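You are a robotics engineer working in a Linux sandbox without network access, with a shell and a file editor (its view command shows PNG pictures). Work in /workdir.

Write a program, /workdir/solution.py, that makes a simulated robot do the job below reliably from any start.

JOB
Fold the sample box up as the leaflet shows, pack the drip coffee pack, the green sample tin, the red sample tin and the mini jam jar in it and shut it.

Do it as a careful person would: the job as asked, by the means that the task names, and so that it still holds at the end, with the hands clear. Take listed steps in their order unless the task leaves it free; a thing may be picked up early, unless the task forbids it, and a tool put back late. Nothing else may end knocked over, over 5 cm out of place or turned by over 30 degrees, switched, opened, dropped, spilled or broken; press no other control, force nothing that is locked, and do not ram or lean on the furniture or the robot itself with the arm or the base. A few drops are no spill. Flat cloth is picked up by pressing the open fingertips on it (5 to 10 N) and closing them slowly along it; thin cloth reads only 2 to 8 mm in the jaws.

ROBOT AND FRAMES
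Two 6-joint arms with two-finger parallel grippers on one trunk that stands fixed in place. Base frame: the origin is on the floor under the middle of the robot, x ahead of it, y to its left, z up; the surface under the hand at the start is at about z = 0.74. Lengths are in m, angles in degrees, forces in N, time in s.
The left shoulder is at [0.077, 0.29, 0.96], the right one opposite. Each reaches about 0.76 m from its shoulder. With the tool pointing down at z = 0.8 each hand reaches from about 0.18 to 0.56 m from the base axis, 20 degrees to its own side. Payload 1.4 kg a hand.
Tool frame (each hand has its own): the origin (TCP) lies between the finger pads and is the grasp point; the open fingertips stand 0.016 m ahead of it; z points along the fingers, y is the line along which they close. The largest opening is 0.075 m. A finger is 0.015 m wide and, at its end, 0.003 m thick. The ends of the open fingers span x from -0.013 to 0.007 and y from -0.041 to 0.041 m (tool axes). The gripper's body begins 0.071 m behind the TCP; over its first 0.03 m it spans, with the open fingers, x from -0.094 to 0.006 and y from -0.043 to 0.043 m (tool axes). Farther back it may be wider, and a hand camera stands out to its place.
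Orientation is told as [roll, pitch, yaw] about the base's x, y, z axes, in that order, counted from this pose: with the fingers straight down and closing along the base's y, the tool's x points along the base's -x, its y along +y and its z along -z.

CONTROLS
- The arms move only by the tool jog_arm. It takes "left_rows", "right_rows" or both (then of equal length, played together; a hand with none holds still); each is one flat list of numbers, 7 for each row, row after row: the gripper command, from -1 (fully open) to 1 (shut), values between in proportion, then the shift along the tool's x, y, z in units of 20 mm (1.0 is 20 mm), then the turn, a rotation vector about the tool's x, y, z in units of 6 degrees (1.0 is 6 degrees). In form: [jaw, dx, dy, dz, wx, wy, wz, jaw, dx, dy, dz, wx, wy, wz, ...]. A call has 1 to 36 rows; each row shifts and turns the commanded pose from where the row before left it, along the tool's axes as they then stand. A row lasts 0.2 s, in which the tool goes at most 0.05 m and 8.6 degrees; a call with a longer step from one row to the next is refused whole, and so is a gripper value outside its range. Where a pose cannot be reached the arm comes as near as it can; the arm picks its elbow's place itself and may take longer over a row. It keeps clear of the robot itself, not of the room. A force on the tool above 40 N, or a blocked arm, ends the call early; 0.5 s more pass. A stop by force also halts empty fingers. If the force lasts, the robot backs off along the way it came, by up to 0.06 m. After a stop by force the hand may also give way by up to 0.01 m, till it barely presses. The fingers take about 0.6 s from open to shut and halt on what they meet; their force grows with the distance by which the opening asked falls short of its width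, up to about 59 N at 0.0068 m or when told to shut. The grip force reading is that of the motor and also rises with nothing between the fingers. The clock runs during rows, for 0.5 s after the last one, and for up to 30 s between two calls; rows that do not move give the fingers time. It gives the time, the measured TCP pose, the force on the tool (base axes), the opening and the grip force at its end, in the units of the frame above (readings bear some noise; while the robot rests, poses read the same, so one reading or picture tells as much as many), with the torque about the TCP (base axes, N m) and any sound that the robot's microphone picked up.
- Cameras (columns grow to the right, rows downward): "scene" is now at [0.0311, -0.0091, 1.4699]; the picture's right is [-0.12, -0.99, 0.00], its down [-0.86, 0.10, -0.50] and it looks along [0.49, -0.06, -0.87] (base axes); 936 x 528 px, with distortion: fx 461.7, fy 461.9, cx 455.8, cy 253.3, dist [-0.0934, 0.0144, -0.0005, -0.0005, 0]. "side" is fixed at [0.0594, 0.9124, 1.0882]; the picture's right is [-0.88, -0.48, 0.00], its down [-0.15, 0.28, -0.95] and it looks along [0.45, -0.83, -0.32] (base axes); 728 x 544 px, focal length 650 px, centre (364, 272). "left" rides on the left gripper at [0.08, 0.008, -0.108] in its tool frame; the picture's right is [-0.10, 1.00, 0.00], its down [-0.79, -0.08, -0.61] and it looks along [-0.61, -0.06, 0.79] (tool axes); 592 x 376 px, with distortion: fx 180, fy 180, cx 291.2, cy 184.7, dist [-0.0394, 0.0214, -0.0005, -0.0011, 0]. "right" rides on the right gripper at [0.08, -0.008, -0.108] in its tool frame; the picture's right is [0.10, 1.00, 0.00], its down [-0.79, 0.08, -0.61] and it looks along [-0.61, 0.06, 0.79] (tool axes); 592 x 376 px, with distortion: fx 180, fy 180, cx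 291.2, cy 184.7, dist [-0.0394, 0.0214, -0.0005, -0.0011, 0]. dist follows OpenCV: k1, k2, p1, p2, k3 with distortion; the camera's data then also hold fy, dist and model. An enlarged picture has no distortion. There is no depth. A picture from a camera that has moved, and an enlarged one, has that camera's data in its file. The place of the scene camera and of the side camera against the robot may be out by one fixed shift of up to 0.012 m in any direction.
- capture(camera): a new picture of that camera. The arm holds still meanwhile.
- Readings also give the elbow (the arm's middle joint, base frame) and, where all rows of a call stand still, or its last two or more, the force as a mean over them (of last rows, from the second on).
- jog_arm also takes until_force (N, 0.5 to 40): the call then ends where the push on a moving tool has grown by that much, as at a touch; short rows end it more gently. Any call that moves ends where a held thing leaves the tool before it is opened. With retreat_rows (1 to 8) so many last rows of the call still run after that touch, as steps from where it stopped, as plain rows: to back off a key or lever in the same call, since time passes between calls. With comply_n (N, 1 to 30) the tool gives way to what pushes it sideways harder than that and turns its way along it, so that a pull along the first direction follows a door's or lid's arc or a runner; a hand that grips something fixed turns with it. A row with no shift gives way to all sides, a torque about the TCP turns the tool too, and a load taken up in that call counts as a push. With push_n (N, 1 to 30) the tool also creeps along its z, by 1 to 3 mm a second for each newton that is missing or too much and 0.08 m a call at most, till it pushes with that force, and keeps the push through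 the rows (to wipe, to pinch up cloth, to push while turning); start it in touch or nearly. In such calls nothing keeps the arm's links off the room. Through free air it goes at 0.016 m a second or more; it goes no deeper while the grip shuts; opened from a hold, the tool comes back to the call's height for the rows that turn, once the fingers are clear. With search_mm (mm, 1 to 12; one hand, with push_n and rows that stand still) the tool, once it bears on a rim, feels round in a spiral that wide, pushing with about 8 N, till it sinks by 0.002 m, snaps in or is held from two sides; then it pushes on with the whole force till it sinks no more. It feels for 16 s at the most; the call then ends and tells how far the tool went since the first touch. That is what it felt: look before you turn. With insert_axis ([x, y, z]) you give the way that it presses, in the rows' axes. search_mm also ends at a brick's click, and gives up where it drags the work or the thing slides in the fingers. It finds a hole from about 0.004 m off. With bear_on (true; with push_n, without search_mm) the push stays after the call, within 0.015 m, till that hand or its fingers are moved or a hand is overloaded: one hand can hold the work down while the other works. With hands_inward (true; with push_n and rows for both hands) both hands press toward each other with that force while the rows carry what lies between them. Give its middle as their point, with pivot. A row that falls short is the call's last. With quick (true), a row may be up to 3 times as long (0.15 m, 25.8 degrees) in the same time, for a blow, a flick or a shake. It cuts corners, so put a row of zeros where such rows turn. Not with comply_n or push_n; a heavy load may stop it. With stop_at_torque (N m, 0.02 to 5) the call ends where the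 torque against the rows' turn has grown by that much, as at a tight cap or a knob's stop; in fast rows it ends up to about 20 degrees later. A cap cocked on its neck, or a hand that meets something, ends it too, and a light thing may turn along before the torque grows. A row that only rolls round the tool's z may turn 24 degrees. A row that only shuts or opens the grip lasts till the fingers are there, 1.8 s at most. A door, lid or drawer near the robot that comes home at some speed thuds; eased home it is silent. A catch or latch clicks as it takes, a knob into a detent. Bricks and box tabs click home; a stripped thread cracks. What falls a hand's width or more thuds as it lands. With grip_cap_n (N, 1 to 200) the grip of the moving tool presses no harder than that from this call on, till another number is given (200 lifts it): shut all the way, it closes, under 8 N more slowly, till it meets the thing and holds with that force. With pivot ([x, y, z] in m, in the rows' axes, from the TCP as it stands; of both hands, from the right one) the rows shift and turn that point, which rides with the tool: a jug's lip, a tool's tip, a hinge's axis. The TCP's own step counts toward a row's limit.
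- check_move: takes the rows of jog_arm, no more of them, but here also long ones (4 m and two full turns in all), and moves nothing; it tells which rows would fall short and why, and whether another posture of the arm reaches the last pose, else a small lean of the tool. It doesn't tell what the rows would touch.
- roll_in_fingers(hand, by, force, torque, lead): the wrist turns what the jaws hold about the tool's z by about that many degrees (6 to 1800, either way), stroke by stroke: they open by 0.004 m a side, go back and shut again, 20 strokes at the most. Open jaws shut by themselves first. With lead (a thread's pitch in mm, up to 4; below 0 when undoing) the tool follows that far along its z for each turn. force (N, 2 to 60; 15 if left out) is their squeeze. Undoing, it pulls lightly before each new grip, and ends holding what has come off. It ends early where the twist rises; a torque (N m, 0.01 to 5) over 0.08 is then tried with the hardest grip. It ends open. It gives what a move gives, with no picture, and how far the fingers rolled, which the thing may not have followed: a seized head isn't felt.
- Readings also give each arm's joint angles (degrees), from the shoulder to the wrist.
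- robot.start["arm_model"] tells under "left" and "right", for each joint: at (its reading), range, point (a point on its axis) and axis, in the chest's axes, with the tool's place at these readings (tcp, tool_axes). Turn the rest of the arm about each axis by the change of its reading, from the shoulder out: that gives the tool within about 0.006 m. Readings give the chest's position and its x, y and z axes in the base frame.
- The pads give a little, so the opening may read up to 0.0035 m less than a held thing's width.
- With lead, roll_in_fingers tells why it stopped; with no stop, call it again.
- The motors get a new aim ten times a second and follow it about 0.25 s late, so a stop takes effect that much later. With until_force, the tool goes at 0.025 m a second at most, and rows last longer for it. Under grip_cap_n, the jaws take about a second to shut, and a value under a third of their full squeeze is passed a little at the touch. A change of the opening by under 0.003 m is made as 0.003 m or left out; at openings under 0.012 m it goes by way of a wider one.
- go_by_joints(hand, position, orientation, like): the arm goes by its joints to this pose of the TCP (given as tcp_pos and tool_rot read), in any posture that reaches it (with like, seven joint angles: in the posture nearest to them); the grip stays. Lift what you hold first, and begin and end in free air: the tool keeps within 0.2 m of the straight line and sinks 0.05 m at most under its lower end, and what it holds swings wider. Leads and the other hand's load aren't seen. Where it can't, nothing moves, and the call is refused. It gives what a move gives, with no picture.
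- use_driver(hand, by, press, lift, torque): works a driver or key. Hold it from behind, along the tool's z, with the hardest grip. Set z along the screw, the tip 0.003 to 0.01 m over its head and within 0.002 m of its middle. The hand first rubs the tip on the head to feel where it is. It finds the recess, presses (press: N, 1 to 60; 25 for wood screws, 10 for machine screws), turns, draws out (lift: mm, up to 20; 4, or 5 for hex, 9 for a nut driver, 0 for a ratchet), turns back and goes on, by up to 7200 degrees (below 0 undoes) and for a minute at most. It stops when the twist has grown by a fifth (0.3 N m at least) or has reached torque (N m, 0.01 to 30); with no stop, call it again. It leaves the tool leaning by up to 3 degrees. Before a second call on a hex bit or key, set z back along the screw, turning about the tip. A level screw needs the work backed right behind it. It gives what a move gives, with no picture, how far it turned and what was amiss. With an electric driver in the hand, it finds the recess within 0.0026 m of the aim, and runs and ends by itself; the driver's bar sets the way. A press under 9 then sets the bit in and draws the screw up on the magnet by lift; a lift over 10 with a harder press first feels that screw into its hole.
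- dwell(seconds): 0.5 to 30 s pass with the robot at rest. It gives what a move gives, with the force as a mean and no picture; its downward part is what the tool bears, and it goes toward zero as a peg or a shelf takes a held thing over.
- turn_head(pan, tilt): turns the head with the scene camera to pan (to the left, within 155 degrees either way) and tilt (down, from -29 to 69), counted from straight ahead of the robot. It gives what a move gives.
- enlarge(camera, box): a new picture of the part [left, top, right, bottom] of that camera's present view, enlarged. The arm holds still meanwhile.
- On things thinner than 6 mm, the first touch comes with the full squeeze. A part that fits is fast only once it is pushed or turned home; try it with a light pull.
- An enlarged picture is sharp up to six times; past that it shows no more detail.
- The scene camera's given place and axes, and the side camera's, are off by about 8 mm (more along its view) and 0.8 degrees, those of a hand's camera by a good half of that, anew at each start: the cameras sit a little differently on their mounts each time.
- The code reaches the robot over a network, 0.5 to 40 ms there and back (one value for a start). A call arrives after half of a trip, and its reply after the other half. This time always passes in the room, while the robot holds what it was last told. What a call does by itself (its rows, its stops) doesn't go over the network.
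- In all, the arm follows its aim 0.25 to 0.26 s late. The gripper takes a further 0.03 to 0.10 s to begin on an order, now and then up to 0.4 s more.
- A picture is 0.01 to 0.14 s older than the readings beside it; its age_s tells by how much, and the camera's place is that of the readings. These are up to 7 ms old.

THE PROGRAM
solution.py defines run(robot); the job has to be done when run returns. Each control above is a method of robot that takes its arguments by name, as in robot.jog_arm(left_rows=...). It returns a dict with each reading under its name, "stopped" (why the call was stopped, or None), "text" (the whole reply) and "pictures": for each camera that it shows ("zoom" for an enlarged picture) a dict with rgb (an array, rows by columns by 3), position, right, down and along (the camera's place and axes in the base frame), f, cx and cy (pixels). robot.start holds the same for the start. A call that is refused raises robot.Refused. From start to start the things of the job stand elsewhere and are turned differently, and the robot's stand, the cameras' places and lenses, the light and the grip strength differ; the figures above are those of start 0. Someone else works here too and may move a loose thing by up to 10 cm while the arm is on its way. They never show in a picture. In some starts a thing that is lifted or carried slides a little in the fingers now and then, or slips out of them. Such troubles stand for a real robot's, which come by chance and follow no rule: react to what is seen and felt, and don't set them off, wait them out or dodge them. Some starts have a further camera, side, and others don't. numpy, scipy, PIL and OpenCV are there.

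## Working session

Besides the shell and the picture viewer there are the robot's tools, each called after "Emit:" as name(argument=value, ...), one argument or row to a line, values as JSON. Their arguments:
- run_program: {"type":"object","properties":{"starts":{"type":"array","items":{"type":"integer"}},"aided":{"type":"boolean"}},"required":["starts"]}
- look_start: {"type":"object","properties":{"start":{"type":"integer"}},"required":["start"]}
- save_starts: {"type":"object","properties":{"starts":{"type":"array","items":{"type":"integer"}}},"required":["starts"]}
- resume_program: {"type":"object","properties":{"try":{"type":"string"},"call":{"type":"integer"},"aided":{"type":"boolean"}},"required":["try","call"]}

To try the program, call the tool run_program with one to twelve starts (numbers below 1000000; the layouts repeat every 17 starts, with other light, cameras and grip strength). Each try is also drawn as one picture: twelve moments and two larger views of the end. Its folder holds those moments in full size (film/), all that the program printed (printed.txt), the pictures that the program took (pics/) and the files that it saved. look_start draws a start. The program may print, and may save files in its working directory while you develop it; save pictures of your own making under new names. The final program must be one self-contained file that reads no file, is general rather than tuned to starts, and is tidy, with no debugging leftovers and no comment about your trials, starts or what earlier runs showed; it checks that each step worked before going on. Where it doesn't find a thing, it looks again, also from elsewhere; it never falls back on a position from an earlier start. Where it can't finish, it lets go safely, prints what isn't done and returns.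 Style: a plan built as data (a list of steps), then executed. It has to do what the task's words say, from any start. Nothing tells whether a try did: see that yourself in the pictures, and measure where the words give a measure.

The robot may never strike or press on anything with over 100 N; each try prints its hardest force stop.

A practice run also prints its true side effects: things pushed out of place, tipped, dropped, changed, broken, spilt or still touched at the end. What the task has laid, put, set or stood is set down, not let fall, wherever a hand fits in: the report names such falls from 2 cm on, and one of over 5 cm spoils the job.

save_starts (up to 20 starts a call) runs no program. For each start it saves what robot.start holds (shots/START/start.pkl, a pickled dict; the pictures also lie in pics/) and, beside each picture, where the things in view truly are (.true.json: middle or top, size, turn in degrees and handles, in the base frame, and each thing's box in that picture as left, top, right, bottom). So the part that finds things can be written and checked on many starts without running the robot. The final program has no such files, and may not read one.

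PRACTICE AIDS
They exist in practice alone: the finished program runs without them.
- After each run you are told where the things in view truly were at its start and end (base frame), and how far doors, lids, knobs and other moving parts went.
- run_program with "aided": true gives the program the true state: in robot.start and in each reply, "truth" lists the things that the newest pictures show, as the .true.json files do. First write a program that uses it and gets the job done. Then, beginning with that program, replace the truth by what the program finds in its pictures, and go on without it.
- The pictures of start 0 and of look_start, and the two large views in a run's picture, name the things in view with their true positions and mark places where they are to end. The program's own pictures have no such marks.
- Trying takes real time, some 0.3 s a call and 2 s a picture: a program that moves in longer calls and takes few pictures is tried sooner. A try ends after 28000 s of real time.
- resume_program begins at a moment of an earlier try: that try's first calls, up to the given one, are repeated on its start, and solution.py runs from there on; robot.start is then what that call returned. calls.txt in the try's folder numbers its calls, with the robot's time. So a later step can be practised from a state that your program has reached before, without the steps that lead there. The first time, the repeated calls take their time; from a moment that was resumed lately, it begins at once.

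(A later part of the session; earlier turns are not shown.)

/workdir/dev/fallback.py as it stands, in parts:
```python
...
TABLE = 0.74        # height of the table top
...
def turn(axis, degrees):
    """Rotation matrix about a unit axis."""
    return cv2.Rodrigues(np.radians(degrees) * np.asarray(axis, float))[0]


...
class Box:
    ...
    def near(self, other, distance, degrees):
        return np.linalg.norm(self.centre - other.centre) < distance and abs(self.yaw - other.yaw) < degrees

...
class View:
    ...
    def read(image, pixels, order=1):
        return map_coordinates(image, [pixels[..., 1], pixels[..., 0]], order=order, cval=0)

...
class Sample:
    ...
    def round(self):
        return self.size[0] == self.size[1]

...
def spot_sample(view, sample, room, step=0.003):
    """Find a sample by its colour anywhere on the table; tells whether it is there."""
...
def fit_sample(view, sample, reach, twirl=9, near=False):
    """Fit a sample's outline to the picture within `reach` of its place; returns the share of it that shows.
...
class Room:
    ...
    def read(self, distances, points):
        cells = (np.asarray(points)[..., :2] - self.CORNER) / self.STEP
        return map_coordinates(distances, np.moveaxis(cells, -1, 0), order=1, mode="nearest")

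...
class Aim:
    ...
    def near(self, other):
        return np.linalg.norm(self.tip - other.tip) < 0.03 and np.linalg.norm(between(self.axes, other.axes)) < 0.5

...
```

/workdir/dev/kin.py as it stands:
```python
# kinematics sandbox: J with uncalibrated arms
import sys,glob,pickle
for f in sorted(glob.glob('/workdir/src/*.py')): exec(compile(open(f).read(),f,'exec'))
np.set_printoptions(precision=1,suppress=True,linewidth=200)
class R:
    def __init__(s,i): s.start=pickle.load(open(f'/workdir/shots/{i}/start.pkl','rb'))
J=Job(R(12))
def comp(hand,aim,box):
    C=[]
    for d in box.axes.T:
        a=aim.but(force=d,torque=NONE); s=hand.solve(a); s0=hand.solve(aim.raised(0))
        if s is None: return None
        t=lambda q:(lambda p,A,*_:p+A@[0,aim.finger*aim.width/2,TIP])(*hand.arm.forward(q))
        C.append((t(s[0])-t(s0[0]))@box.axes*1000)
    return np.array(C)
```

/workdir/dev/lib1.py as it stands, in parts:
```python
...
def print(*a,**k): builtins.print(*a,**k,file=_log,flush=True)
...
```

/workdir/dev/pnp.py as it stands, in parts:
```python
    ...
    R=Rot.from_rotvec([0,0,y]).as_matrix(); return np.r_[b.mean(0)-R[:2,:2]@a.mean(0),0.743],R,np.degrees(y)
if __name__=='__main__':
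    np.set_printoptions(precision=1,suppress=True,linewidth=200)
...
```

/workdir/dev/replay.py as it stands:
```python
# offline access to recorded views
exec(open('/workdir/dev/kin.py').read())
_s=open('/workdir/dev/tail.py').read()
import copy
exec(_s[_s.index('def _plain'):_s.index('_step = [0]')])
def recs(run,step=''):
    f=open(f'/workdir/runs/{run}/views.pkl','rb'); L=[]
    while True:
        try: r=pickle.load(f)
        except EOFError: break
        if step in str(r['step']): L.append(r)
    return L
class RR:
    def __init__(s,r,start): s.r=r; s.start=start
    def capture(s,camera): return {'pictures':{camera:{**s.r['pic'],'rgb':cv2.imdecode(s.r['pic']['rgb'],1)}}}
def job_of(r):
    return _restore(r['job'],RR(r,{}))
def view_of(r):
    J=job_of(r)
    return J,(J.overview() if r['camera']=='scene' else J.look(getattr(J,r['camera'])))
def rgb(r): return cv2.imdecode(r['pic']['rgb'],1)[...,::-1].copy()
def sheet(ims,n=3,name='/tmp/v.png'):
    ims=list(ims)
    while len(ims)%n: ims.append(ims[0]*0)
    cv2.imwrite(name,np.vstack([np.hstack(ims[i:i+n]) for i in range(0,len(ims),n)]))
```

```bash
cd /workdir; sed -n 1,110p src/b_sight.py; cat src/d_job.py
```

```text
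# --------------------------------------------------------------------------- pictures

class View:
    """A picture, its camera, and colour measures that are taken against the table's."""

    def __init__(self, picture, table=None):
        self.rgb = cv2.GaussianBlur(np.asarray(picture["rgb"], np.float32), (0, 0), 0.7)
        self.eye = np.array(picture["position"], float)
        self.axes = Rotation.from_matrix(np.c_[picture["right"], picture["down"], picture["along"]]).as_matrix()
        self.focal = np.array([picture["f"], picture.get("fy", picture["f"])])
        self.middle = np.array([picture["cx"], picture["cy"]]) - 0.5
        self.dist = picture.get("dist", np.zeros(5))
        self.size = np.array(self.rgb.shape[1::-1])
        self.free = np.ones(self.rgb.shape[:2], np.uint8)
        self.table = table
        self.sway = (0.001, 0.4)    # how far the camera may be from its pose, m and degrees

    def project(self, points):
        """Pixel places of points; those behind the camera fall far outside."""
        local = (np.asarray(points) - self.eye) @ self.axes
        depth = np.maximum(local[..., 2], 0.2 * np.linalg.norm(local, axis=-1))
        x, y = local[..., 0] / depth, local[..., 1] / depth
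        k1, k2, p1, p2, k3 = self.dist
        r = x * x + y * y
        gain = 1 + r * (k1 + r * (k2 + r * k3))
        flat = np.stack([x * gain + 2 * p1 * x * y + p2 * (r + 2 * x * x),
                         y * gain + p1 * (r + 2 * y * y) + 2 * p2 * x * y], -1)
        return np.where((local[..., 2] < depth)[..., None], -9e3, flat * self.focal + self.middle)

    @staticmethod
    def read(image, pixels, order=1):
        return map_coordinates(image, [pixels[..., 1], pixels[..., 0]], order=order, cval=0)

    def hide(self, points, margin=7):
        """Leave out the part of the picture that the hull of these points covers."""
        pixels = self.project(points)
        pixels = pixels[pixels[:, 0] > -9e3].round().astype(np.int32)
        if len(pixels):
            cv2.fillConvexPoly(self.free, cv2.convexHull(pixels), 0)
            cv2.polylines(self.free, [cv2.convexHull(pixels)], True, 0, 2 * margin)

    def classify(self):
        """Tell card, bare table, and ground (table or floor) apart."""
        if self.table is None:
            self.table = self.table_colour()
        self.colour = self.rgb / self.table.astype(np.float32)
        red, green, blue = np.moveaxis(self.colour, -1, 0)
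        self.light = self.colour.mean(-1) + 0.02
        self.warm = np.minimum(red - blue, 2.6 * (red - green))
        hue = (red - blue) / self.light
        self.card = ((hue > 0.42) & (red - green > 0.17 * self.light) & (green > 1.08 * blue)
                     & (green > 0.5 * red) & (self.free > 0)).astype(np.uint8)
        self.bare = ((np.abs(hue) < 0.17) & (np.abs(red + blue - 2 * green) < 0.2 * self.light)
                     & (self.light > 0.5) & (self.light < 1.42) & (self.free > 0)).astype(np.uint8)
        floor = (np.abs(red - green) < 0.12 * self.light) & (self.light > 0.3) & (self.light < 1.42)
        self.ground = (self.bare | floor & (self.free > 0)).astype(np.uint8)
        return self

    def table_colour(self):
        """The commonest bluish grey on the table top before the robot."""
        pixels = self.project(table_grid((0.28, 0.55), (-0.35, 0.55), 0.006)).reshape(-1, 2)
        pixels = pixels[self.read(self.free, pixels, 0) > 0].round().astype(int)
        colours = self.rgb[pixels[:, 1], pixels[:, 0]] + 1
        tones = np.log(np.c_[colours[:, 0] / colours[:, 2], colours.mean(1) ** 0.25])
        usable = (tones[:, 0] < 0.12) & (colours.mean(1) > 0.45 * np.percentile(colours.mean(1), 80))
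        colours, tones = colours[usable], tones[usable]
        if len(colours) < 50:
            raise Trouble("the table is not in view")
        near = np.abs(tones[::max(1, len(tones) // 300), None] - tones).max(-1) < 0.04
        return np.median(colours[near[near.sum(1).argmax()]], 0)

    def from_above(self, image, grid):
        pixels = self.project(grid).astype(np.float32)
        return cv2.remap(image, pixels[..., 0], pixels[..., 1], cv2.INTER_LINEAR)

    def on_plane(self, points, height=TABLE):
        """Where points appear on a level plane."""
        return self.eye + (points - self.eye) * ((height - self.eye[2]) / (points[..., 2:] - self.eye[2]))

    def nudge(self, shift, spin):
        self.eye = self.eye + shift
        self.axes = twist(spin) @ self.axes


def table_grid(xs, ys, step, height=TABLE):
    return np.stack(np.meshgrid(np.arange(*xs, step), np.arange(*ys, step), [height], indexing="ij"), -1)[:, :, 0]


class Edges:
    """The edges of the box model that a view should show, and the picture across them."""

    def __init__(self, view, box, ignore=()):
        self.view, self.frames = view, box.frames()
        keep = ~np.isin(RIM[0], [NAMES.index(n) for n in ignore])
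        index, place, normal = (a[keep] for a in RIM)
        axes, shift = self.frames[0][index], self.frames[1][index]
        place = np.einsum("nij,nj->ni", axes, place) + shift
        normal = np.einsum("nij,nj->ni", axes, normal)
        sight = unit(view.eye - place)
        face = axes[:, :, 2] * np.sign(dot(axes[:, :, 2], sight))[:, None]
        tangent = np.cross(face, normal)
        away = unit(np.cross(tangent, sight))
        away *= np.sign(dot(away, normal))[:, None]
        before, _ = first_hit(self.frames, view.eye, place - 0.003 * normal + HALF * face, index)
        behind, other = first_hit(self.frames, view.eye, place + 0.004 * away, index)
        level = np.abs(dot(self.frames[0][other, :, 2], face)) > 0.95
        place = place + HALF * face * (dot(normal, sight) < 0)[:, None]
        pixel = view.project(place)
        along = view.project(place + 0.001 * tangent) - pixel

# ------------------------------------------------------------------ looking at the work

class Job:
    """The robot, and what is known about the things before it."""

    def __init__(self, robot):
        self.link = Link(robot)
        self.left, self.right = self.hands = [Hand(self.link, name) for name in HANDS]
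        self.box = Box((0.4, 0.15), 0)
        self.samples = samples()
        self.head_error = (NONE, NONE)
        self.table = self.room = self.pan = self.station = None

    def park(self, hand, wide=False):
        """Take a hand out of the other's way or, if `wide`, out of the scene camera's too."""
        side = 1 if hand is self.left else -1
        place = (0.25, 0.46 * side, 0.96) if wide else (0.27, 0.15 + 0.33 * side, 0.92)
        if np.linalg.norm(hand.tip() - place) > 0.04:
            hand.rise(0.12)
            hand.swing_to(Aim(np.array(place), tool(), hand.width))

    def clear_hands(self):
        """Set down a held sample, stop pressing, let go, draw the fingers back and take both hands away."""
        for hand in self.hands:
            hand.trim = np.zeros(6)
            with suppress(Trouble, self.link.robot.Refused):
                if hand.aim and hand.aim.squeeze == OPEN and hand.width > 0.03:
                    hand.move(hand.aim.but(tip=np.r_[hand.tip()[:2], TABLE + 0.011]), step=0.015)
            with suppress(Trouble, self.link.robot.Refused):
                free = hand.here(width=min(OPEN, hand.width + 0.02), rows=4)
                hand.insist(free, hand.drawn_in(free.but(tip=free.tip - 0.04 * free.axes[:, 2] + 0.02 * Z)))
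            with suppress(Trouble, self.link.robot.Refused):
                self.park(hand, wide=True)

    def overview(self):
        """A picture of the scene camera, whose own error is taken out."""
        view = View(self.link.picture("scene"), self.table)
        view.nudge(*self.head_error)
        view.sway = (0.004, 0.2)
        for solid in self.left.solids() + self.right.solids():
            view.hide(solid, 2)
        self.table = view.classify().table
        return view

    def look(self, hand):
        """A picture of one hand's camera, with the other hand left out."""
        return hand.look((self.right if hand is self.left else self.left).solids())

    def stand_back(self):
        """A picture of the scene camera with both hands out of its way."""
        for hand in self.hands:
            self.park(hand, wide=True)
        return self.overview()

    def watch(self, hand, pose, unsure=()):
        """Bring a hand to the aim `pose(box)` and measure the box and the `unsure` creases from there.

        If the hand's picture keeps disagreeing, the scene camera's has to do."""
        for attempt in range(4):
            aim = pose(self.box)
            hand.travel(hand.drawn_in(aim.raised(0.02 * (attempt % 2)), BENT))
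            found = fit_box([self.overview(), self.look(hand)], self.box, unsure)
            if found:
                self.box = found
                if aim.near(pose(found)):
                    return
            elif attempt:
                self.park(hand, wide=True)
                found = fit_box([self.overview()], self.box, unsure)
                self.box = found or self.box
        if not found:
            raise Trouble("the box is lost from sight")
        hand.travel(hand.drawn_in(pose(found), BENT))


def find_blank(job):
    """Find the flat blank; its place in the scene picture fixes the common frame."""
    for job.pan in (8, 25, -8):
        job.link.call("turn_head", pan=job.pan, tilt=62)
        view = job.stand_back()
        eye, axes = view.eye, view.axes
        search_box(view, job.box, range(-180, 180, 4))
        view.sway = (0.008, 0.8)
        (share,), (count,) = refine([view], job.box, (11, 7, 3, 3))
        if share > 0.7 and count > 120:
            job.head_error = (view.eye - eye, axes @ between(axes, view.axes))
            job.room = Room(view)
            return
    raise Trouble("the flat box is not to be seen")


def calibrate(job, side):
    """Calibrate one arm by pictures of the flat blank from several postures."""
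    hand = getattr(job, side)
    y = job.box.centre[1]
    if hand is job.left:
        y = np.clip(y, 0.08, 0.25)
        poses = [(0.40, y + 0.05, tool(0, -10, 0)), (0.39, y + 0.12, tool(30, -15, 0)),
                 (0.39, y - 0.04, tool(-35, -15, 0)), (0.37, y + 0.12, tool(0, -10, 80)),
                 (0.36, y, turn(Y, 25) @ tool(0, -10, -90)), (0.44, y + 0.08, turn(Y, -30) @ tool(0, 0, -90)),
                 (0.38, y + 0.15, tool(0, -5, -60))]
    else:
        y = np.clip(y - 0.13, -0.1, 0.08)
        poses = [(0.39, y, tool(0, -20, 15)), (0.38, y, turn(X, 45) @ tool(0, -28, 0)),
                 (0.37, y - 0.05, turn(X, -15) @ tool(0, -22, 0)), (0.36, y + 0.04, tool(0, -35, 90)),
                 (0.34, y, turn(Y, -20) @ tool(0, -25, 90)), (0.36, y - 0.03, tool(10, -10, -45)),
                 (0.40, y, tool(20, -25, 45))]
    seen, good = [], []
    hand.arm.offsets, hand.arm.shift, hand.mount = np.zeros(6), np.zeros(3), np.zeros(6)
    for x, y, axes in poses:
        aim = Aim(np.array([x, y, TABLE + 0.115]), axes, 0.04)
        if not hand.can(aim):
            continue
        hand.swing_to(aim)
        hand.move(aim)
        seen.append(hand.look())
        good = [view for view in seen if place_camera(hand, view, job.box, len(good))]
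        if good:
            errors = hand.calibrate(good)
    found = fit_box([job.stand_back()], job.box, ())
    if found and not found.near(job.box, 0.005, 1.5):
        job.box = found
        raise Trouble("the blank has been moved")
    if len(good) < 4 or np.median(errors) > 0.003:
        raise Trouble(f"the {side} arm could not be calibrated")


def place_camera(hand, view, box, known):
    """Fit a view's camera to the blank, from the pose that `known` earlier views foretell."""
    doubt = 4.0 if known < 2 else 1.5
    view.sway, tries = (0.004 * doubt, doubt), []
    for spin in np.radians(doubt) * np.vstack([NONE, np.eye(3), -np.eye(3)]):
        view.eye, view.axes = hand.camera_pose(view.joints, view.mounted)
        view.nudge(NONE, spin)
        (share,), (count,) = refine([view], box.copy(), (34, 22, 14, 8, 4, 2, 2), slide=1e-5)
        tries.append((count, share, view.eye, view.axes))
    count, share, view.eye, view.axes = max(tries, key=lambda t: t[0])
    return share > 0.7 and count > 50
```

```bash
cd /workdir; sed -n 1,75p src/a_model.py; cat src/c_hand.py
```

```text
"""Fold the sample box as its leaflet shows, pack the four samples and shut it.

The box is an articulated model that is fitted to the pictures before and after each
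step.  The soft arms are first calibrated against the flat blank; they then press by
being commanded beyond the work, as far as the joints' stiffness asks for.

Box frame: origin in the middle of the base, x from the left to the right side wall,
y from the front wall to the lid.  Lengths are in m and angles in degrees unless noted.
"""
from contextlib import suppress
from dataclasses import dataclass, field, replace
from functools import partial

import cv2
import numpy as np
from scipy.ndimage import map_coordinates
from scipy.optimize import least_squares
from scipy.spatial.transform import Rotation

X, Y, Z = np.eye(3)
NONE = np.zeros(3)
HANDS = ("left", "right")
TABLE = 0.74        # height of the table top
HALF = 0.0015       # half the card's thickness
TIP = 0.016         # from the TCP to the fingertips
OPEN = 0.075        # widest opening of the jaws


class Trouble(Exception):
    """A step cannot go on as planned."""


# --------------------------------------------------------------------------- geometry

def turn(axis, degrees):
    """Rotation matrix about a unit axis."""
    return cv2.Rodrigues(np.radians(degrees) * np.asarray(axis, float))[0]


def twist(vector):
    """Rotation matrix of a rotation vector in radians."""
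    return cv2.Rodrigues(np.asarray(vector, float))[0]


def between(first, second):
    """Rotation vector (radians, axes of `first`) from one orientation to another."""
    return Rotation.from_matrix(first.T @ second).as_rotvec()


def tool(roll=0, pitch=0, yaw=0):
    """Tool axes for the robot's roll, pitch and yaw."""
    return turn(Z, yaw) @ turn(Y, pitch) @ turn(X, roll) @ np.diag([-1.0, 1, -1])


def angles_of(axes):
    return Rotation.from_matrix(axes @ np.diag([-1.0, 1, -1])).as_euler("xyz", degrees=True)


def cos(degrees):
    return np.cos(np.radians(degrees))


def sin(degrees):
    return np.sin(np.radians(degrees))


def ray(degrees):
    return np.array([cos(degrees), sin(degrees)])


def unit(vectors):
    return vectors / (np.linalg.norm(vectors, axis=-1, keepdims=True) + 1e-12)


def dot(a, b):

# --------------------------------------------------------------------------- the arms

JOINTS = [0, 1, 3, 4, 5, 6]                             # the third reading is a dummy
STIFFNESS = np.array([80, 80, 80, 10, 10, 10.0])        # of the joint servos, N m / rad
FLEX = np.array([0.03, 0.03, 0.03, 0.55, 0.55, 0.55])   # unseen by the encoders, degrees / N m
MASSES = np.array([1.47, 0.98, 0.47, 0.4, 0.75])        # links and gripper, kg
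SPARE = np.array([2, 2, 18, 2, 2, 2])                   # of each joint's range, degrees
BENT = 50                                               # with a straighter elbow the arm lags its readings
DECK = (0.2, 0.865)                                     # the hands stay ahead of or above the robot's deck
BULK = np.array([(0.08, 0, -0.108)] + [(x, y, -0.071) for x in (0.006, -0.094) for y in (-0.043, 0.043)])


@dataclass
class Aim:
    """Where a fingertip is to be and what it is to exert there.

    `finger` is -1 or 1 for the finger on that side of the tool's y, 0 for between them.
    `squeeze` asks the jaws for that much less than `width`."""
    tip: np.ndarray
    axes: np.ndarray
    width: float = OPEN
    finger: int = 0
    force: np.ndarray = field(default_factory=NONE.copy)
    torque: np.ndarray = field(default_factory=NONE.copy)
    squeeze: float = 0.0
    rows: int = 1

    @property
    def tcp(self):
        return self.tip - self.axes @ [0, self.finger * self.width / 2, TIP]

    @property
    def jaw(self):
        return float(np.clip(1 - 2 * (self.width - self.squeeze) / OPEN, -1, 1))

    def but(self, **changes):
        return replace(self, **changes)

    def near(self, other):
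        return np.linalg.norm(self.tip - other.tip) < 0.03 and np.linalg.norm(between(self.axes, other.axes)) < 0.5

    def raised(self, height):
        """The same pose higher up, and exerting nothing."""
        return Aim(self.tip + height * Z, self.axes, self.width, self.finger, squeeze=self.squeeze)


class Arm:
    """Kinematics of one arm, with the errors that calibration finds."""

    def __init__(self, start, name):
        model = start["arm_model"][name]
        self.home, self.range = np.array(model["at"])[JOINTS], np.array(model["range"])[JOINTS]
        self.points = np.array(model["point"])[JOINTS] + start["chest position"]
        self.spindles = unit(np.array(model["axis"])[JOINTS])
        self.tcp = np.array(model["tcp"]) + start["chest position"]
        self.tool = Rotation.from_matrix(np.array(model["tool_axes"]).T).as_matrix()
        self.offsets, self.shift = np.zeros(6), np.zeros(3)

    def from_shoulder(self, point):
        """The level way from the shoulder to a point."""
        return (point - self.points[0] - self.shift) * [1, 1, 0]

    def forward(self, joints):
        """TCP, tool axes, and a point on and the direction of each joint's axis."""
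        axes, shift, points, spindles = np.eye(3), np.zeros(3), [], []
        for point, spindle, angle in zip(self.points, self.spindles, joints - self.home):
            points.append(axes @ point + shift)
            spindles.append(axes @ spindle)
            rotation = turn(spindle, angle)
            axes, shift = axes @ rotation, shift + axes @ (point - rotation @ point)
        return axes @ self.tcp + shift, axes @ self.tool, np.array(points), np.array(spindles)

    def inverse(self, tcp, axes, joints):
        """Joint angles near the given ones for a pose, and by how far they miss it."""
        for _ in range(60):
            place, now, points, spindles = self.forward(joints)
            error = np.r_[tcp - place, 0.2 * now @ between(now, axes)]
            if np.linalg.norm(error) < 5e-5:
                break
            jacobian = np.r_[np.cross(spindles, place - points).T, 0.2 * spindles.T]
            step = np.degrees(np.linalg.solve(jacobian.T @ jacobian + 2e-5 * np.eye(6), jacobian.T @ error))
            joints = np.clip(joints + step * min(1, 25 / np.abs(step).max()), *self.range.T)
        return joints, np.linalg.norm(error)

    def loads(self, joints, aim=None):
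        """Torques on the joints from the arm's weight, and those that an aim's push needs."""
        tcp, axes, points, spindles = self.forward(joints)
        centres = np.array([(points[1] + points[2]) / 2, (points[2] + points[3]) / 2, points[4], points[5],
                            tcp + axes @ [-0.03, 0, -0.09]])
        beyond = np.arange(5) >= np.arange(6)[:, None] - 1
        weight = -9.81 * (np.cross(spindles[:, None], centres - points[:, None])[..., 2] * beyond) @ MASSES
        if aim is None:
            return weight, np.zeros(6)
        contact = tcp + axes @ [0, aim.finger * aim.width / 2, TIP]
        return weight, np.cross(spindles, contact - points) @ aim.force + spindles @ aim.torque

    def command(self, aim, joints):
        """Joint command for an aim, the true joint angles there, and the miss."""
        joints, miss = self.inverse(aim.tcp - self.shift, aim.axes, joints)
        weight, push = self.loads(joints, aim)
        return joints - self.offsets - FLEX * (weight - push) + np.degrees(push / STIFFNESS), joints, miss

    def true_pose(self, joints, aim=None):
        weight, push = self.loads(joints, aim)
        tcp, axes, _, _ = self.forward(joints + self.offsets + FLEX * (weight - push))
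        return tcp + self.shift, axes


class Hand:
    """Moves one arm by aims and takes its camera's pictures."""

    def __init__(self, link, name):
        self.link, self.name = link, name
        self.arm = Arm(link.state, name)
        self.mount = np.zeros(6)
        self.table = None
        self.aim = None
        self.trim = np.zeros(6)
        self.target = self.reading
        self.adrift = True
        self.steady_at = 0

    @property
    def reading(self):
        return np.array(self.link.state[self.name + "_tcp_pos"]), tool(*self.link.state[self.name + "_tool_rot"])

    @property
    def joints(self):
        return np.array(self.link.state[self.name + "_joint angles"])[JOINTS]

    @property
    def width(self):
        return min(self.link.state[self.name + "_opening"], OPEN)

    @property
    def grip(self):
        return self.link.state[self.name + "_grasp_force"]

    @property
    def axes(self):
        return self.arm.true_pose(self.joints, self.aim)[1]

    def tip(self, finger=0):
        tcp, axes = self.arm.true_pose(self.joints, self.aim)
        return tcp + axes @ [0, finger * self.width / 2, TIP]

    def here(self, **changes):
        """An aim at the present pose."""
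        return Aim(self.tip(), self.axes, self.width).but(**changes)

    def solve(self, aim, joints=None):
        """Joint command and true joint angles for an aim, or None where it is out of reach."""
        for seed in (self.joints if joints is None else joints, np.array([0, 60, 60, 40, 90, 0.0])):
            command, found, miss = self.arm.command(aim, seed)
            if miss < 0.003:
                return command, found
        return None

    def can(self, *aims, elbow=0):
        """Whether the arm has room for these aims: within its joints' range, bent by `elbow`, and clear of its deck."""
        play = np.ptp(self.arm.range, axis=1) / 2 - SPARE
        for aim in aims:
            solved = self.solve(aim)
            if solved is None or solved[0][2] < elbow or (np.abs(solved[0] - self.arm.range.mean(1)) > play).any():
                return False
            tcp, axes, _, _ = self.arm.forward(solved[0])
            x, _, z = (tcp + BULK @ axes.T).T
            if ((x < DECK[0]) & (z < DECK[1])).any():
                return False
        return True

    def drawn_in(self, aim, elbow=0):
        """An aim in free air, moved toward the shoulder if it lies too far out."""
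        outward = unit(self.arm.from_shoulder(aim.tip))
        nearer = [aim.but(tip=aim.tip - pull * outward) for pull in np.arange(0, 0.1, 0.006)]
        return next((near for least in (elbow, 0) for near in nearer if self.can(near, elbow=least)), aim)

    def bearable(self, aim, limit=0.09):
        """The aim with no more force than a command within `limit` of it gives."""
        solved = self.solve(aim)
        lead = np.linalg.norm(self.arm.forward(solved[0])[0] - self.arm.forward(solved[1] - self.arm.offsets)[0]) if solved else 0
        share = limit / max(lead, limit)
        return aim.but(force=share * aim.force, torque=share * aim.torque)

    def drive(self, control, **arguments):
        """Call a control that moves this arm, and note when the arm will have caught up."""
        elbow = self.joints[2]
        reply = self.link.call(control, **arguments)
        if min(elbow, self.joints[2]) < BENT - 4:
            self.steady_at = reply["time_s"] + 3.5
        return reply

    def steady(self):
        lack = self.steady_at - self.link.state["time_s"]
        if lack > 0.5:
            self.link.wait(lack)

    def move(self, *aims, step=0.03, swing=7, rest=1, grip=None):
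        """Go through the aims in straight lines; tells whether the arm ran to the end."""
        rows, joints, (tcp, axes) = [], self.joints, self.target
        for aim in aims:
            solved = self.solve(aim, joints)
            if solved is None:
                raise Trouble(f"the {self.name} hand cannot reach {aim.tip.round(3).tolist()}")
            joints = solved[1]
            goal, goal_axes, _, _ = self.arm.forward(solved[0] + self.trim)
            spin = between(axes, goal_axes)
            count = max(aim.rows, int(np.ceil(max(np.linalg.norm(goal - tcp) / step,
                                                  np.degrees(np.linalg.norm(spin)) / swing))))
            for _ in range(count):
                rows.append([aim.jaw, *(axes.T @ (goal - tcp) / count / 0.02), *(np.degrees(spin) / count / 6)])
                axes = axes @ twist(spin / count)
            tcp = goal
        rows += [[aims[-1].jaw] + [0] * 6] * rest
        self.aim, self.target = aims[-1], (tcp, axes)
        options = {} if grip is None else {"grip_cap_n": grip}
        for first in range(0, len(rows), 36):
            flat = [float(value) for row in rows[first:first + 36] for value in row]
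            reply = self.drive("jog_arm", **{self.name + "_rows": flat}, **options)
            if reply["stopped"] or any("out of reach" in key for key in reply):
                self.aim, self.target, self.adrift = self.aim.raised(0), self.reading, True
                self.trim = np.zeros(6)
                return False
        return True

    def insist(self, *aims, **options):
        """Move, and after a stop go on to the last aim."""
        return self.move(*aims, **options) or self.move(aims[-1], **options)

    def swing_to(self, aim):
        """Go by the joints through free air; the grip stays."""
        solved = self.solve(aim)
        if solved is None:
            raise Trouble(f"the {self.name} hand cannot reach {aim.tip.round(3).tolist()}")
        tcp, axes, _, _ = self.arm.forward(solved[0])
        self.trim = np.zeros(6)
        try:
            reply = self.drive("go_by_joints", hand=self.name, position=tcp.tolist(),
                               orientation=angles_of(axes).tolist(), like=np.insert(solved[0], 2, 0).tolist())
        except self.link.robot.Refused:
            self.insist(aim)
            return
        self.aim, self.adrift = aim, bool(reply["stopped"])
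        self.target = self.reading if self.adrift else (tcp, axes)

    def rise(self, height):
        """Go straight up, if the fingertips are lower than this above the table; far out the hand tips to get there."""
        self.trim = np.zeros(6)
        lack = TABLE + height - min(self.tip(-1)[2], self.tip(1)[2])
        if lack < 0.006:
            return
        across = np.cross(unit(self.arm.from_shoulder(self.tip())), Z)
        aims = [self.here(tip=self.tip() + share * lack * Z, axes=turn(across, tilt) @ self.axes)
                for share in (1, 0.8, 0.6) for tilt in (0, 6, 12, 20)]
        aim = next(filter(self.can, aims), None) or next(filter(self.solve, aims), None)
        if aim:
            self.insist(aim, rest=0)

    def let_go(self, height=0.07):
        """Stop pressing and go straight up."""
        self.insist(self.aim.raised(0), self.aim.raised(0.03), self.drawn_in(self.aim.raised(height)), rest=0)

    def travel(self, aim, height=0.085):
        """Go to an aim in free air, over the box."""
        if not aim.near(self.here(tip=np.r_[self.tip(aim.finger)[:2], aim.tip[2]])):
            self.rise(height)
            self.swing_to(self.drawn_in(aim.raised(max(0, TABLE + height - aim.tip[2]))))
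        elif self.adrift:
            self.swing_to(self.here())
        self.trim = np.zeros(6)
        self.insist(aim)

    def follow(self, aims, offset=NONE, tolerance=0.004, most=0.03, tries=3, grip=None):
        """Go through aims under load, carrying along an offset that makes up for the arm's lag."""
        for aim in aims:
            for _ in range(tries):
                self.insist(aim.but(tip=aim.tip + offset), rest=0, step=0.02, grip=grip)
                error = aim.tip - self.tip(aim.finger)
                offset = np.clip(offset + 0.85 * error, -most, most)
                if np.linalg.norm(error) < tolerance:
                    break
        return offset

    def settle(self, tolerance=0.002):
        """Trim the joint command until the arm stands at its aim in spite of friction."""
        for _ in range(3):
            if np.linalg.norm(self.arm.true_pose(self.joints, self.aim)[0] - self.aim.tcp) < tolerance:
                break
            self.trim = self.trim + 0.7 * (self.solve(self.aim)[0] - self.joints)
            self.move(self.aim.but(rows=1))
        self.steady()

    def camera_pose(self, joints, mounted, aim=None):
        """True place and axes of the camera, from its nominal pose in the tool frame."""
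        tcp, axes = self.arm.true_pose(joints, aim)
        return tcp + axes @ (mounted[0] + self.mount[:3]), axes @ twist(self.mount[3:]) @ mounted[1]

    def parts(self, tcp, axes):
        """Corner points of the two fingers and of the body's front at a pose."""
        finger = np.array([(7, 0, 16), (-13, 0, 16), (7, 3, 16), (7, 16, -25), (7, 21, -52), (7, 0, -60),
                           (-60, 0, -35), (-80, 0, -70)]) / 1000 + self.width / 2 * Y
        body = np.array([(7, 42, -56), (10, 40, -82), (10, 30, -125)]) / 1000
        return [tcp + part @ axes.T for part in (finger, finger * [1, -1, 1], np.r_[body, body * [1, -1, 1]])]

    def solids(self):
        """Corner points of solids that cover the whole arm."""
        tcp, axes = self.arm.true_pose(self.joints, self.aim)
        _, _, joints, spindles = self.arm.forward(self.joints + self.arm.offsets)
        _, shoulder, elbow, pitch, yaw, _ = joints + self.arm.shift
        crook = elbow + 0.3 * turn(spindles[2], -60) @ (pitch - elbow)
        wrist, camera = tcp + np.array([(0, 0, -0.11), BULK[0]]) @ axes.T
        limbs = [(shoulder, elbow, 0.05), (elbow, crook, 0.05), (crook, pitch, 0.04), (pitch, yaw, 0.055),
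                 (yaw, wrist, 0.045), (wrist, camera, 0.022)]
        ball = unit(np.stack(np.meshgrid(*[(-1, 0, 1)] * 3), -1).reshape(-1, 3))
        rail = np.stack(np.meshgrid((-0.045, 0.02), (-0.066, 0.066), (-0.06, -0.1)), -1).reshape(-1, 3)
        return self.parts(tcp, axes) + [tcp + rail @ axes.T] + [np.r_[a + r * ball, b + r * ball] for a, b, r in limbs]

    def look(self, hidden=()):
        """A picture of the hand's camera, with the gripper and the `hidden` solids left out."""
        self.steady()
        view = View(self.link.picture(self.name), self.table)
        tcp, axes = self.reading
        for part in self.parts(tcp, axes):
            view.hide(part)
        view.joints, view.mounted = self.joints, (axes.T @ (view.eye - tcp), axes.T @ view.axes)
        view.eye, view.axes = self.camera_pose(view.joints, view.mounted, self.aim)
        for part in hidden:
            view.hide(part)
        self.table = view.classify().table
        return view

    def calibrate(self, views):
        """Find the joint offsets, the base's shift and the camera's mount from fitted views."""
        spread = np.r_[1, 0.2, 0.2, 4, 1.5, 2.5, 0.025, 0.01, 0.004, [0.004] * 3, [0.006] * 3]

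        def misfit(values):
            self.arm.offsets, self.arm.shift, self.mount = np.split(values * spread, [6, 9])
            errors = []
            for view in views:
                eye, axes = self.camera_pose(view.joints, view.mounted)
                tip = view.mounted[1].T @ (TIP * Z - view.mounted[0])
                errors += [(view.eye + view.axes @ tip - eye - axes @ tip) / 0.001, between(axes, view.axes) / 0.005]
            return np.r_[np.ravel(errors), values]

        start = np.r_[self.arm.offsets, self.arm.shift, self.mount] / spread
        errors = misfit(least_squares(misfit, start, loss="soft_l1").x)[:-len(spread)]
        return 0.001 * np.linalg.norm(errors.reshape(-1, 2, 3)[:, 0], axis=1)


class Link:
    """The robot's newest readings, and the clicks that it has heard."""

    def __init__(self, robot):
        self.robot, self.state, self.clicks = robot, dict(robot.start), 0

    def call(self, control, **arguments):
        reply = getattr(self.robot, control)(**arguments)
        self.state.update(reply)
        self.clicks += sum(line.count("click") for line in reply["text"].split("\n") if line.startswith("heard"))
        return reply

    def picture(self, camera):
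        return self.robot.capture(camera=camera)["pictures"][camera]

    def wait(self, seconds):
        self.call("dwell", seconds=seconds)
```

```bash
cd /workdir; cat > /tmp/ly.py <<'EOF'
exec(open('/workdir/dev/replay.py').read())
class Edgewise(Sample):
    def solid(self, yaw):
        corners = (self.base.solid(0) - self.size[0] / 2 * Z) @ (turn(Y, 90) @ turn(Z, 90)).T + self.size[2] / 2 * Z
        return corners @ turn(Z, yaw).T
def edgewise(s):
    e = Edgewise(**{**vars(s), 'size': tuple(np.roll(s.size, 1))}); e.base = s; return e
def tsample(r, s, near):
    c = [t for k, t in r['truth'].items() if s.name.split()[-1] in k and 'centre' in t]
    return min(c, key=lambda t: np.linalg.norm(t['centre'][:2] - near[:2]))
if __name__ == '__main__':
  for run in ('175_start146', '175_start152'):
    for r in recs(run, 'snap'):
        if 'pic' not in r: continue
        J, v = view_of(r); name = r['step'][5:]; s = [x for x in J.samples if x.name == name][0]
        t = tsample(r, s, s.place); c = np.r_[t['centre'][:2], TABLE]
        if r['camera'] == 'scene':
            ok = spot_sample(v, s, J.room) if hasattr(J, 'room') else None
        s.place = c + [0.006, -0.005, 0]; e = edgewise(s)
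        a, b = fit_sample(v, s, 0.024), fit_sample(v, e, 0.024, 90)
        print(run, name, r['camera'], 'tilt', t['tilt'], 'yaw', t.get('yaw'), f'up {a:.2f} {((s.place-c)[:2]*1000).round()} edge {b:.2f} {((e.place-c)[:2]*1000).round()} {e.yaw:.0f}')
EOF
python3 /tmp/ly.py
```

```text
175_start146 red tin scene tilt 0 yaw 63.0 up 1.00 [12.  2.] edge 1.00 [4. 7.] -36
175_start146 red tin right tilt 0 yaw 63.0 up 1.00 [ 7. -5.] edge 0.98 [ 4. -6.] 26
175_start146 red tin right tilt 0 yaw 63.0 up 1.00 [ 7. -3.] edge 0.98 [-3. -5.] 60
175_start146 red tin right tilt 0 yaw 63.0 up 1.00 [ 8. -5.] edge 0.93 [ 0. -7.] 52
175_start146 red tin right tilt 0 yaw 63.0 up 1.00 [ 9. -5.] edge 1.00 [ 6. -7.] 63
175_start146 red tin right tilt 0 yaw 63.0 up 1.00 [ 7. -7.] edge 0.98 [  1. -15.] 56
175_start146 red tin right tilt 0 yaw 63.0 up 1.00 [ 8. -5.] edge 0.96 [ 6. -7.] 73
175_start146 red tin right tilt 0 yaw 63.0 up 1.00 [10. -6.] edge 0.96 [10. -8.] -86
175_start146 red tin right tilt 0 yaw 63.0 up 1.00 [ 9. -9.] edge 0.95 [ 10. -17.] -72
175_start146 red tin right tilt 0 yaw 63.0 up 1.00 [10. -7.] edge 0.94 [  7. -11.] 40
175_start146 jam jar scene tilt 87 yaw 108.0 up 0.85 [15.  1.] edge 0.92 [11.  2.] 19
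175_start146 jam jar right tilt 87 yaw 108.0 up 0.77 [11. -1.] edge 0.81 [ 8. -2.] 22
175_start146 jam jar right tilt 87 yaw 108.0 up 0.92 [10.  1.] edge 1.00 [7. 0.] 23
175_start146 jam jar right tilt 87 yaw 108.0 up 0.79 [11. -1.] edge 0.88 [ 8. -2.] 21
175_start146 jam jar right tilt 87 yaw 108.0 up 0.88 [11. -0.] edge 0.96 [ 8. -1.] 20
175_start146 jam jar right tilt 87 yaw 108.0 up 0.92 [11. -1.] edge 0.98 [ 8. -3.] 19
175_start146 jam jar right tilt 87 yaw 108.0 up 0.79 [11. -0.] edge 0.94 [ 8. -1.] 19
175_start146 jam jar right tilt 87 yaw 108.0 up 1.00 [11.  0.] edge 1.00 [11. -2.] 16
175_start146 jam jar right tilt 87 yaw 108.0 up 0.90 [11. -3.] edge 1.00 [12. -5.] 11
175_start146 jam jar right tilt 87 yaw 108.0 up 0.98 [11. -0.] edge 1.00 [12. -2.] 16
175_start146 green tin scene tilt 0 yaw 63.0 up 1.00 [11.  2.] edge 1.00 [4. 7.] -34
175_start146 green tin right tilt 0 yaw 63.0 up 1.00 [ 8. -5.] edge 1.00 [ 4. -5.] 24
175_start146 green tin right tilt 0 yaw 63.0 up 1.00 [ 7. -4.] edge 0.92 [-2. -5.] 17
175_start146 green tin right tilt 0 yaw 63.0 up 1.00 [ 7. -5.] edge 0.91 [-1. -7.] 52
175_start146 green tin right tilt 0 yaw 63.0 up 1.00 [ 8. -5.] edge 0.98 [ 5. -7.] 26
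175_start146 green tin right tilt 0 yaw 63.0 up 1.00 [ 7. -8.] edge 0.93 [  2. -15.] 59
175_start146 green tin right tilt 0 yaw 63.0 up 1.00 [ 8. -4.] edge 0.94 [ 4. -6.] 17
175_start146 green tin right tilt 0 yaw 63.0 up 1.00 [10. -5.] edge 0.98 [10. -8.] 72
175_start146 green tin right tilt 0 yaw 63.0 up 1.00 [ 8. -9.] edge 0.93 [ 10. -17.] -77
175_start146 green tin right tilt 0 yaw 63.0 up 1.00 [ 9. -5.] edge 0.90 [ 8. -8.] 63
175_start152 red tin scene tilt 0 yaw 156.0 up 1.00 [-2.  0.] edge 1.00 [-9.  5.] -34
175_start152 red tin right tilt 0 yaw 156.0 up 1.00 [-4. -3.] edge 1.00 [-7. -4.] 31
175_start152 red tin right tilt 0 yaw 156.0 up 1.00 [-5. -1.] edge 0.92 [-14.  -3.] 13
175_start152 red tin right tilt 0 yaw 156.0 up 1.00 [-4. -3.] edge 0.98 [-9. -3.] 37
175_start152 red tin right tilt 0 yaw 156.0 up 1.00 [-3. -2.] edge 0.98 [-5. -6.] 66
175_start152 red tin right tilt 0 yaw 156.0 up 1.00 [-3. -5.] edge 0.92 [-10. -11.] 39
175_start152 red tin right tilt 0 yaw 156.0 up 1.00 [-4. -2.] edge 0.96 [-7. -6.] 28
175_start152 red tin right tilt 0 yaw 156.0 up 1.00 [-3. -3.] edge 0.98 [-2. -7.] -60
175_start152 red tin right tilt 0 yaw 156.0 up 1.00 [-3. -7.] edge 0.90 [ -3. -16.] 85
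175_start152 red tin right tilt 0 yaw 156.0 up 1.00 [-3. -4.] edge 0.98 [-2. -8.] 67
175_start152 jam jar scene tilt 87 yaw 108.0 up 0.83 [1. 0.] edge 0.90 [-2.  1.] 18
175_start152 jam jar right tilt 87 yaw 108.0 up 0.75 [-2. -1.] edge 0.85 [-4. -2.] 18
175_start152 jam jar right tilt 87 yaw 108.0 up 0.88 [-2.  2.] edge 0.96 [-5.  1.] 22
175_start152 jam jar right tilt 87 yaw 108.0 up 0.75 [-2. -1.] edge 0.85 [-5. -2.] 20
175_start152 jam jar right tilt 87 yaw 108.0 up 0.81 [-3.  0.] edge 0.88 [-5. -1.] 20
175_start152 jam jar right tilt 87 yaw 108.0 up 0.90 [-1. -1.] edge 0.96 [-4. -3.] 20
175_start152 jam jar right tilt 87 yaw 108.0 up 0.83 [-2.  0.] edge 0.81 [-5. -2.] 19
175_start152 jam jar right tilt 87 yaw 108.0 up 1.00 [-2.  1.] edge 1.00 [-3. -1.] 20
175_start152 jam jar right tilt 87 yaw 108.0 up 0.81 [-2. -2.] edge 1.00 [-1. -4.] 14
175_start152 jam jar right tilt 87 yaw 108.0 up 1.00 [-2. -0.] edge 1.00 [-3. -3.] 19
175_start152 green tin scene tilt 0 yaw 155.0 up 1.00 [-2. -0.] edge 1.00 [-9.  4.] -34
175_start152 green tin right tilt 0 yaw 155.0 up 1.00 [-4. -4.] edge 1.00 [-7. -4.] 18
175_start152 green tin right tilt 0 yaw 155.0 up 1.00 [-4. -1.] edge 0.94 [-13.  -3.] 12
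175_start152 green tin right tilt 0 yaw 155.0 up 1.00 [-5. -4.] edge 0.94 [-11.  -5.] 72
175_start152 green tin right tilt 0 yaw 155.0 up 1.00 [-4. -3.] edge 1.00 [-6. -5.] 68
175_start152 green tin right tilt 0 yaw 155.0 up 1.00 [-3. -6.] edge 0.92 [-10. -12.] 39
175_start152 green tin right tilt 0 yaw 155.0 up 1.00 [-4. -3.] edge 0.96 [-6. -7.] 76
175_start152 green tin right tilt 0 yaw 155.0 up 1.00 [-3. -4.] edge 1.00 [-3. -7.] 71
175_start152 green tin right tilt 0 yaw 155.0 up 1.00 [-2. -7.] edge 0.90 [ -3. -16.] 84
175_start152 green tin right tilt 0 yaw 155.0 up 1.00 [-3. -5.] edge 1.00 [-2. -8.] -55
```

```bash
cd /workdir; ls runs/174_start152 runs/174_start152/film | head -40; ls runs/174_start152/pics | grep png | tail -60 | tr '\n' ' '; cat runs/174_start152/printed.txt; grep -n -i "thud\|left the\|leaves" runs/174_start152/calls.txt | head
```

```text
runs/174_start152:
calls.txt
film
film.png
pics
printed.txt
solution.py

runs/174_start152/film:
00_0s.png
01_21s.png
02_33s.png
03_54s.png
04_66s.png
05_89s.png
06_103s.png
07_128s.png
08_140s.png
09_165s.png
10_178s.png
11_201s.png
000_left.png 000_right.png 000_scene.png 000_side.png 004_scene.png 007_left.png 011_left.png 014_left.png 018_left.png 021_left.png 025_left.png 028_left.png 031_scene.png 034_right.png 038_right.png 041_right.png 045_right.png 048_right.png 052_right.png 055_right.png 059_scene.png 060_scene.png 063_right.png 065_right.png 085_right.png 087_right.png 100_scene.png 103_right.png 105_right.png 107_right.png 110_right.png 112_right.png 114_right.png 116_right.png 132_right.png 136_scene.png 139_right.png 142_scene.png 145_right.png 148_scene.png 151_right.png 154_scene.png 157_right.png 160_scene.png 163_right.png 166_scene.png 175_right.png 178_scene.png 181_right.png 184_scene.png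 187_right.png 190_scene.png 193_right.png 196_scene.png 199_right.png 202_scene.png 205_right.png 208_scene.png The red tin has slipped out of the fingers; looking for it.
Trouble with 'clear the work place': the red tin cannot be gripped
Trouble with 'clear the work place': the red tin cannot be gripped
Trouble with 'clear the work place': the red tin cannot be gripped
Not done: clear the work place; lay the blank out; fold the right wall up; set the box straight; fold the left wall up; fold the back ears in; fold the front ears in; crease the wall top; close the front wall; lay the lid flat; set the box for packing; check the back ears; fold the flap up; fold the right wing up; fold the left wing up; pack the coffee pack; pack the green tin; pack the red tin; pack the jam jar; shut the lid
```

```bash
cd /workdir; sed -n 84,108p runs/174_start152/calls.txt | cut -c1-160; python3 -c "
import cv2,numpy as np
P='runs/174_start152/pics/'
ims=[cv2.resize(cv2.imread(P+n),(592,376)) if 'right' in n else cv2.imread(P+n)[80:456,330:922] for n in ('060_scene.png','087_right.png','100_scene.png','103_right.png','107_right.png','136_scene.png')]
cv2.imwrite('/tmp/v.png',np.vstack([np.hstack(ims[:3]),np.hstack(ims[3:])]))"
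```

```text
84 97.2 s go_by_joints
85 97.2 s capture
86 98.9 s go_by_joints
87 99.8 s jog_arm
88 99.8 s capture
89 100.9 s jog_arm
90 100.9 s capture
91 101.9 s jog_arm
92 102.0 s capture
93 103.0 s jog_arm
94 103.0 s capture
95 104.1 s jog_arm
96 104.1 s capture
97 105.1 s jog_arm
98 105.2 s capture
99 106.3 s jog_arm
100 106.4 s capture
101 107.3 s jog_arm
102 108.5 s jog_arm
103 109.4 s jog_arm
104 114.8 s jog_arm
105 117.1 s jog_arm
106 119.4 s jog_arm
107 120.4 s jog_arm
108 121.2 s go_by_joints
```

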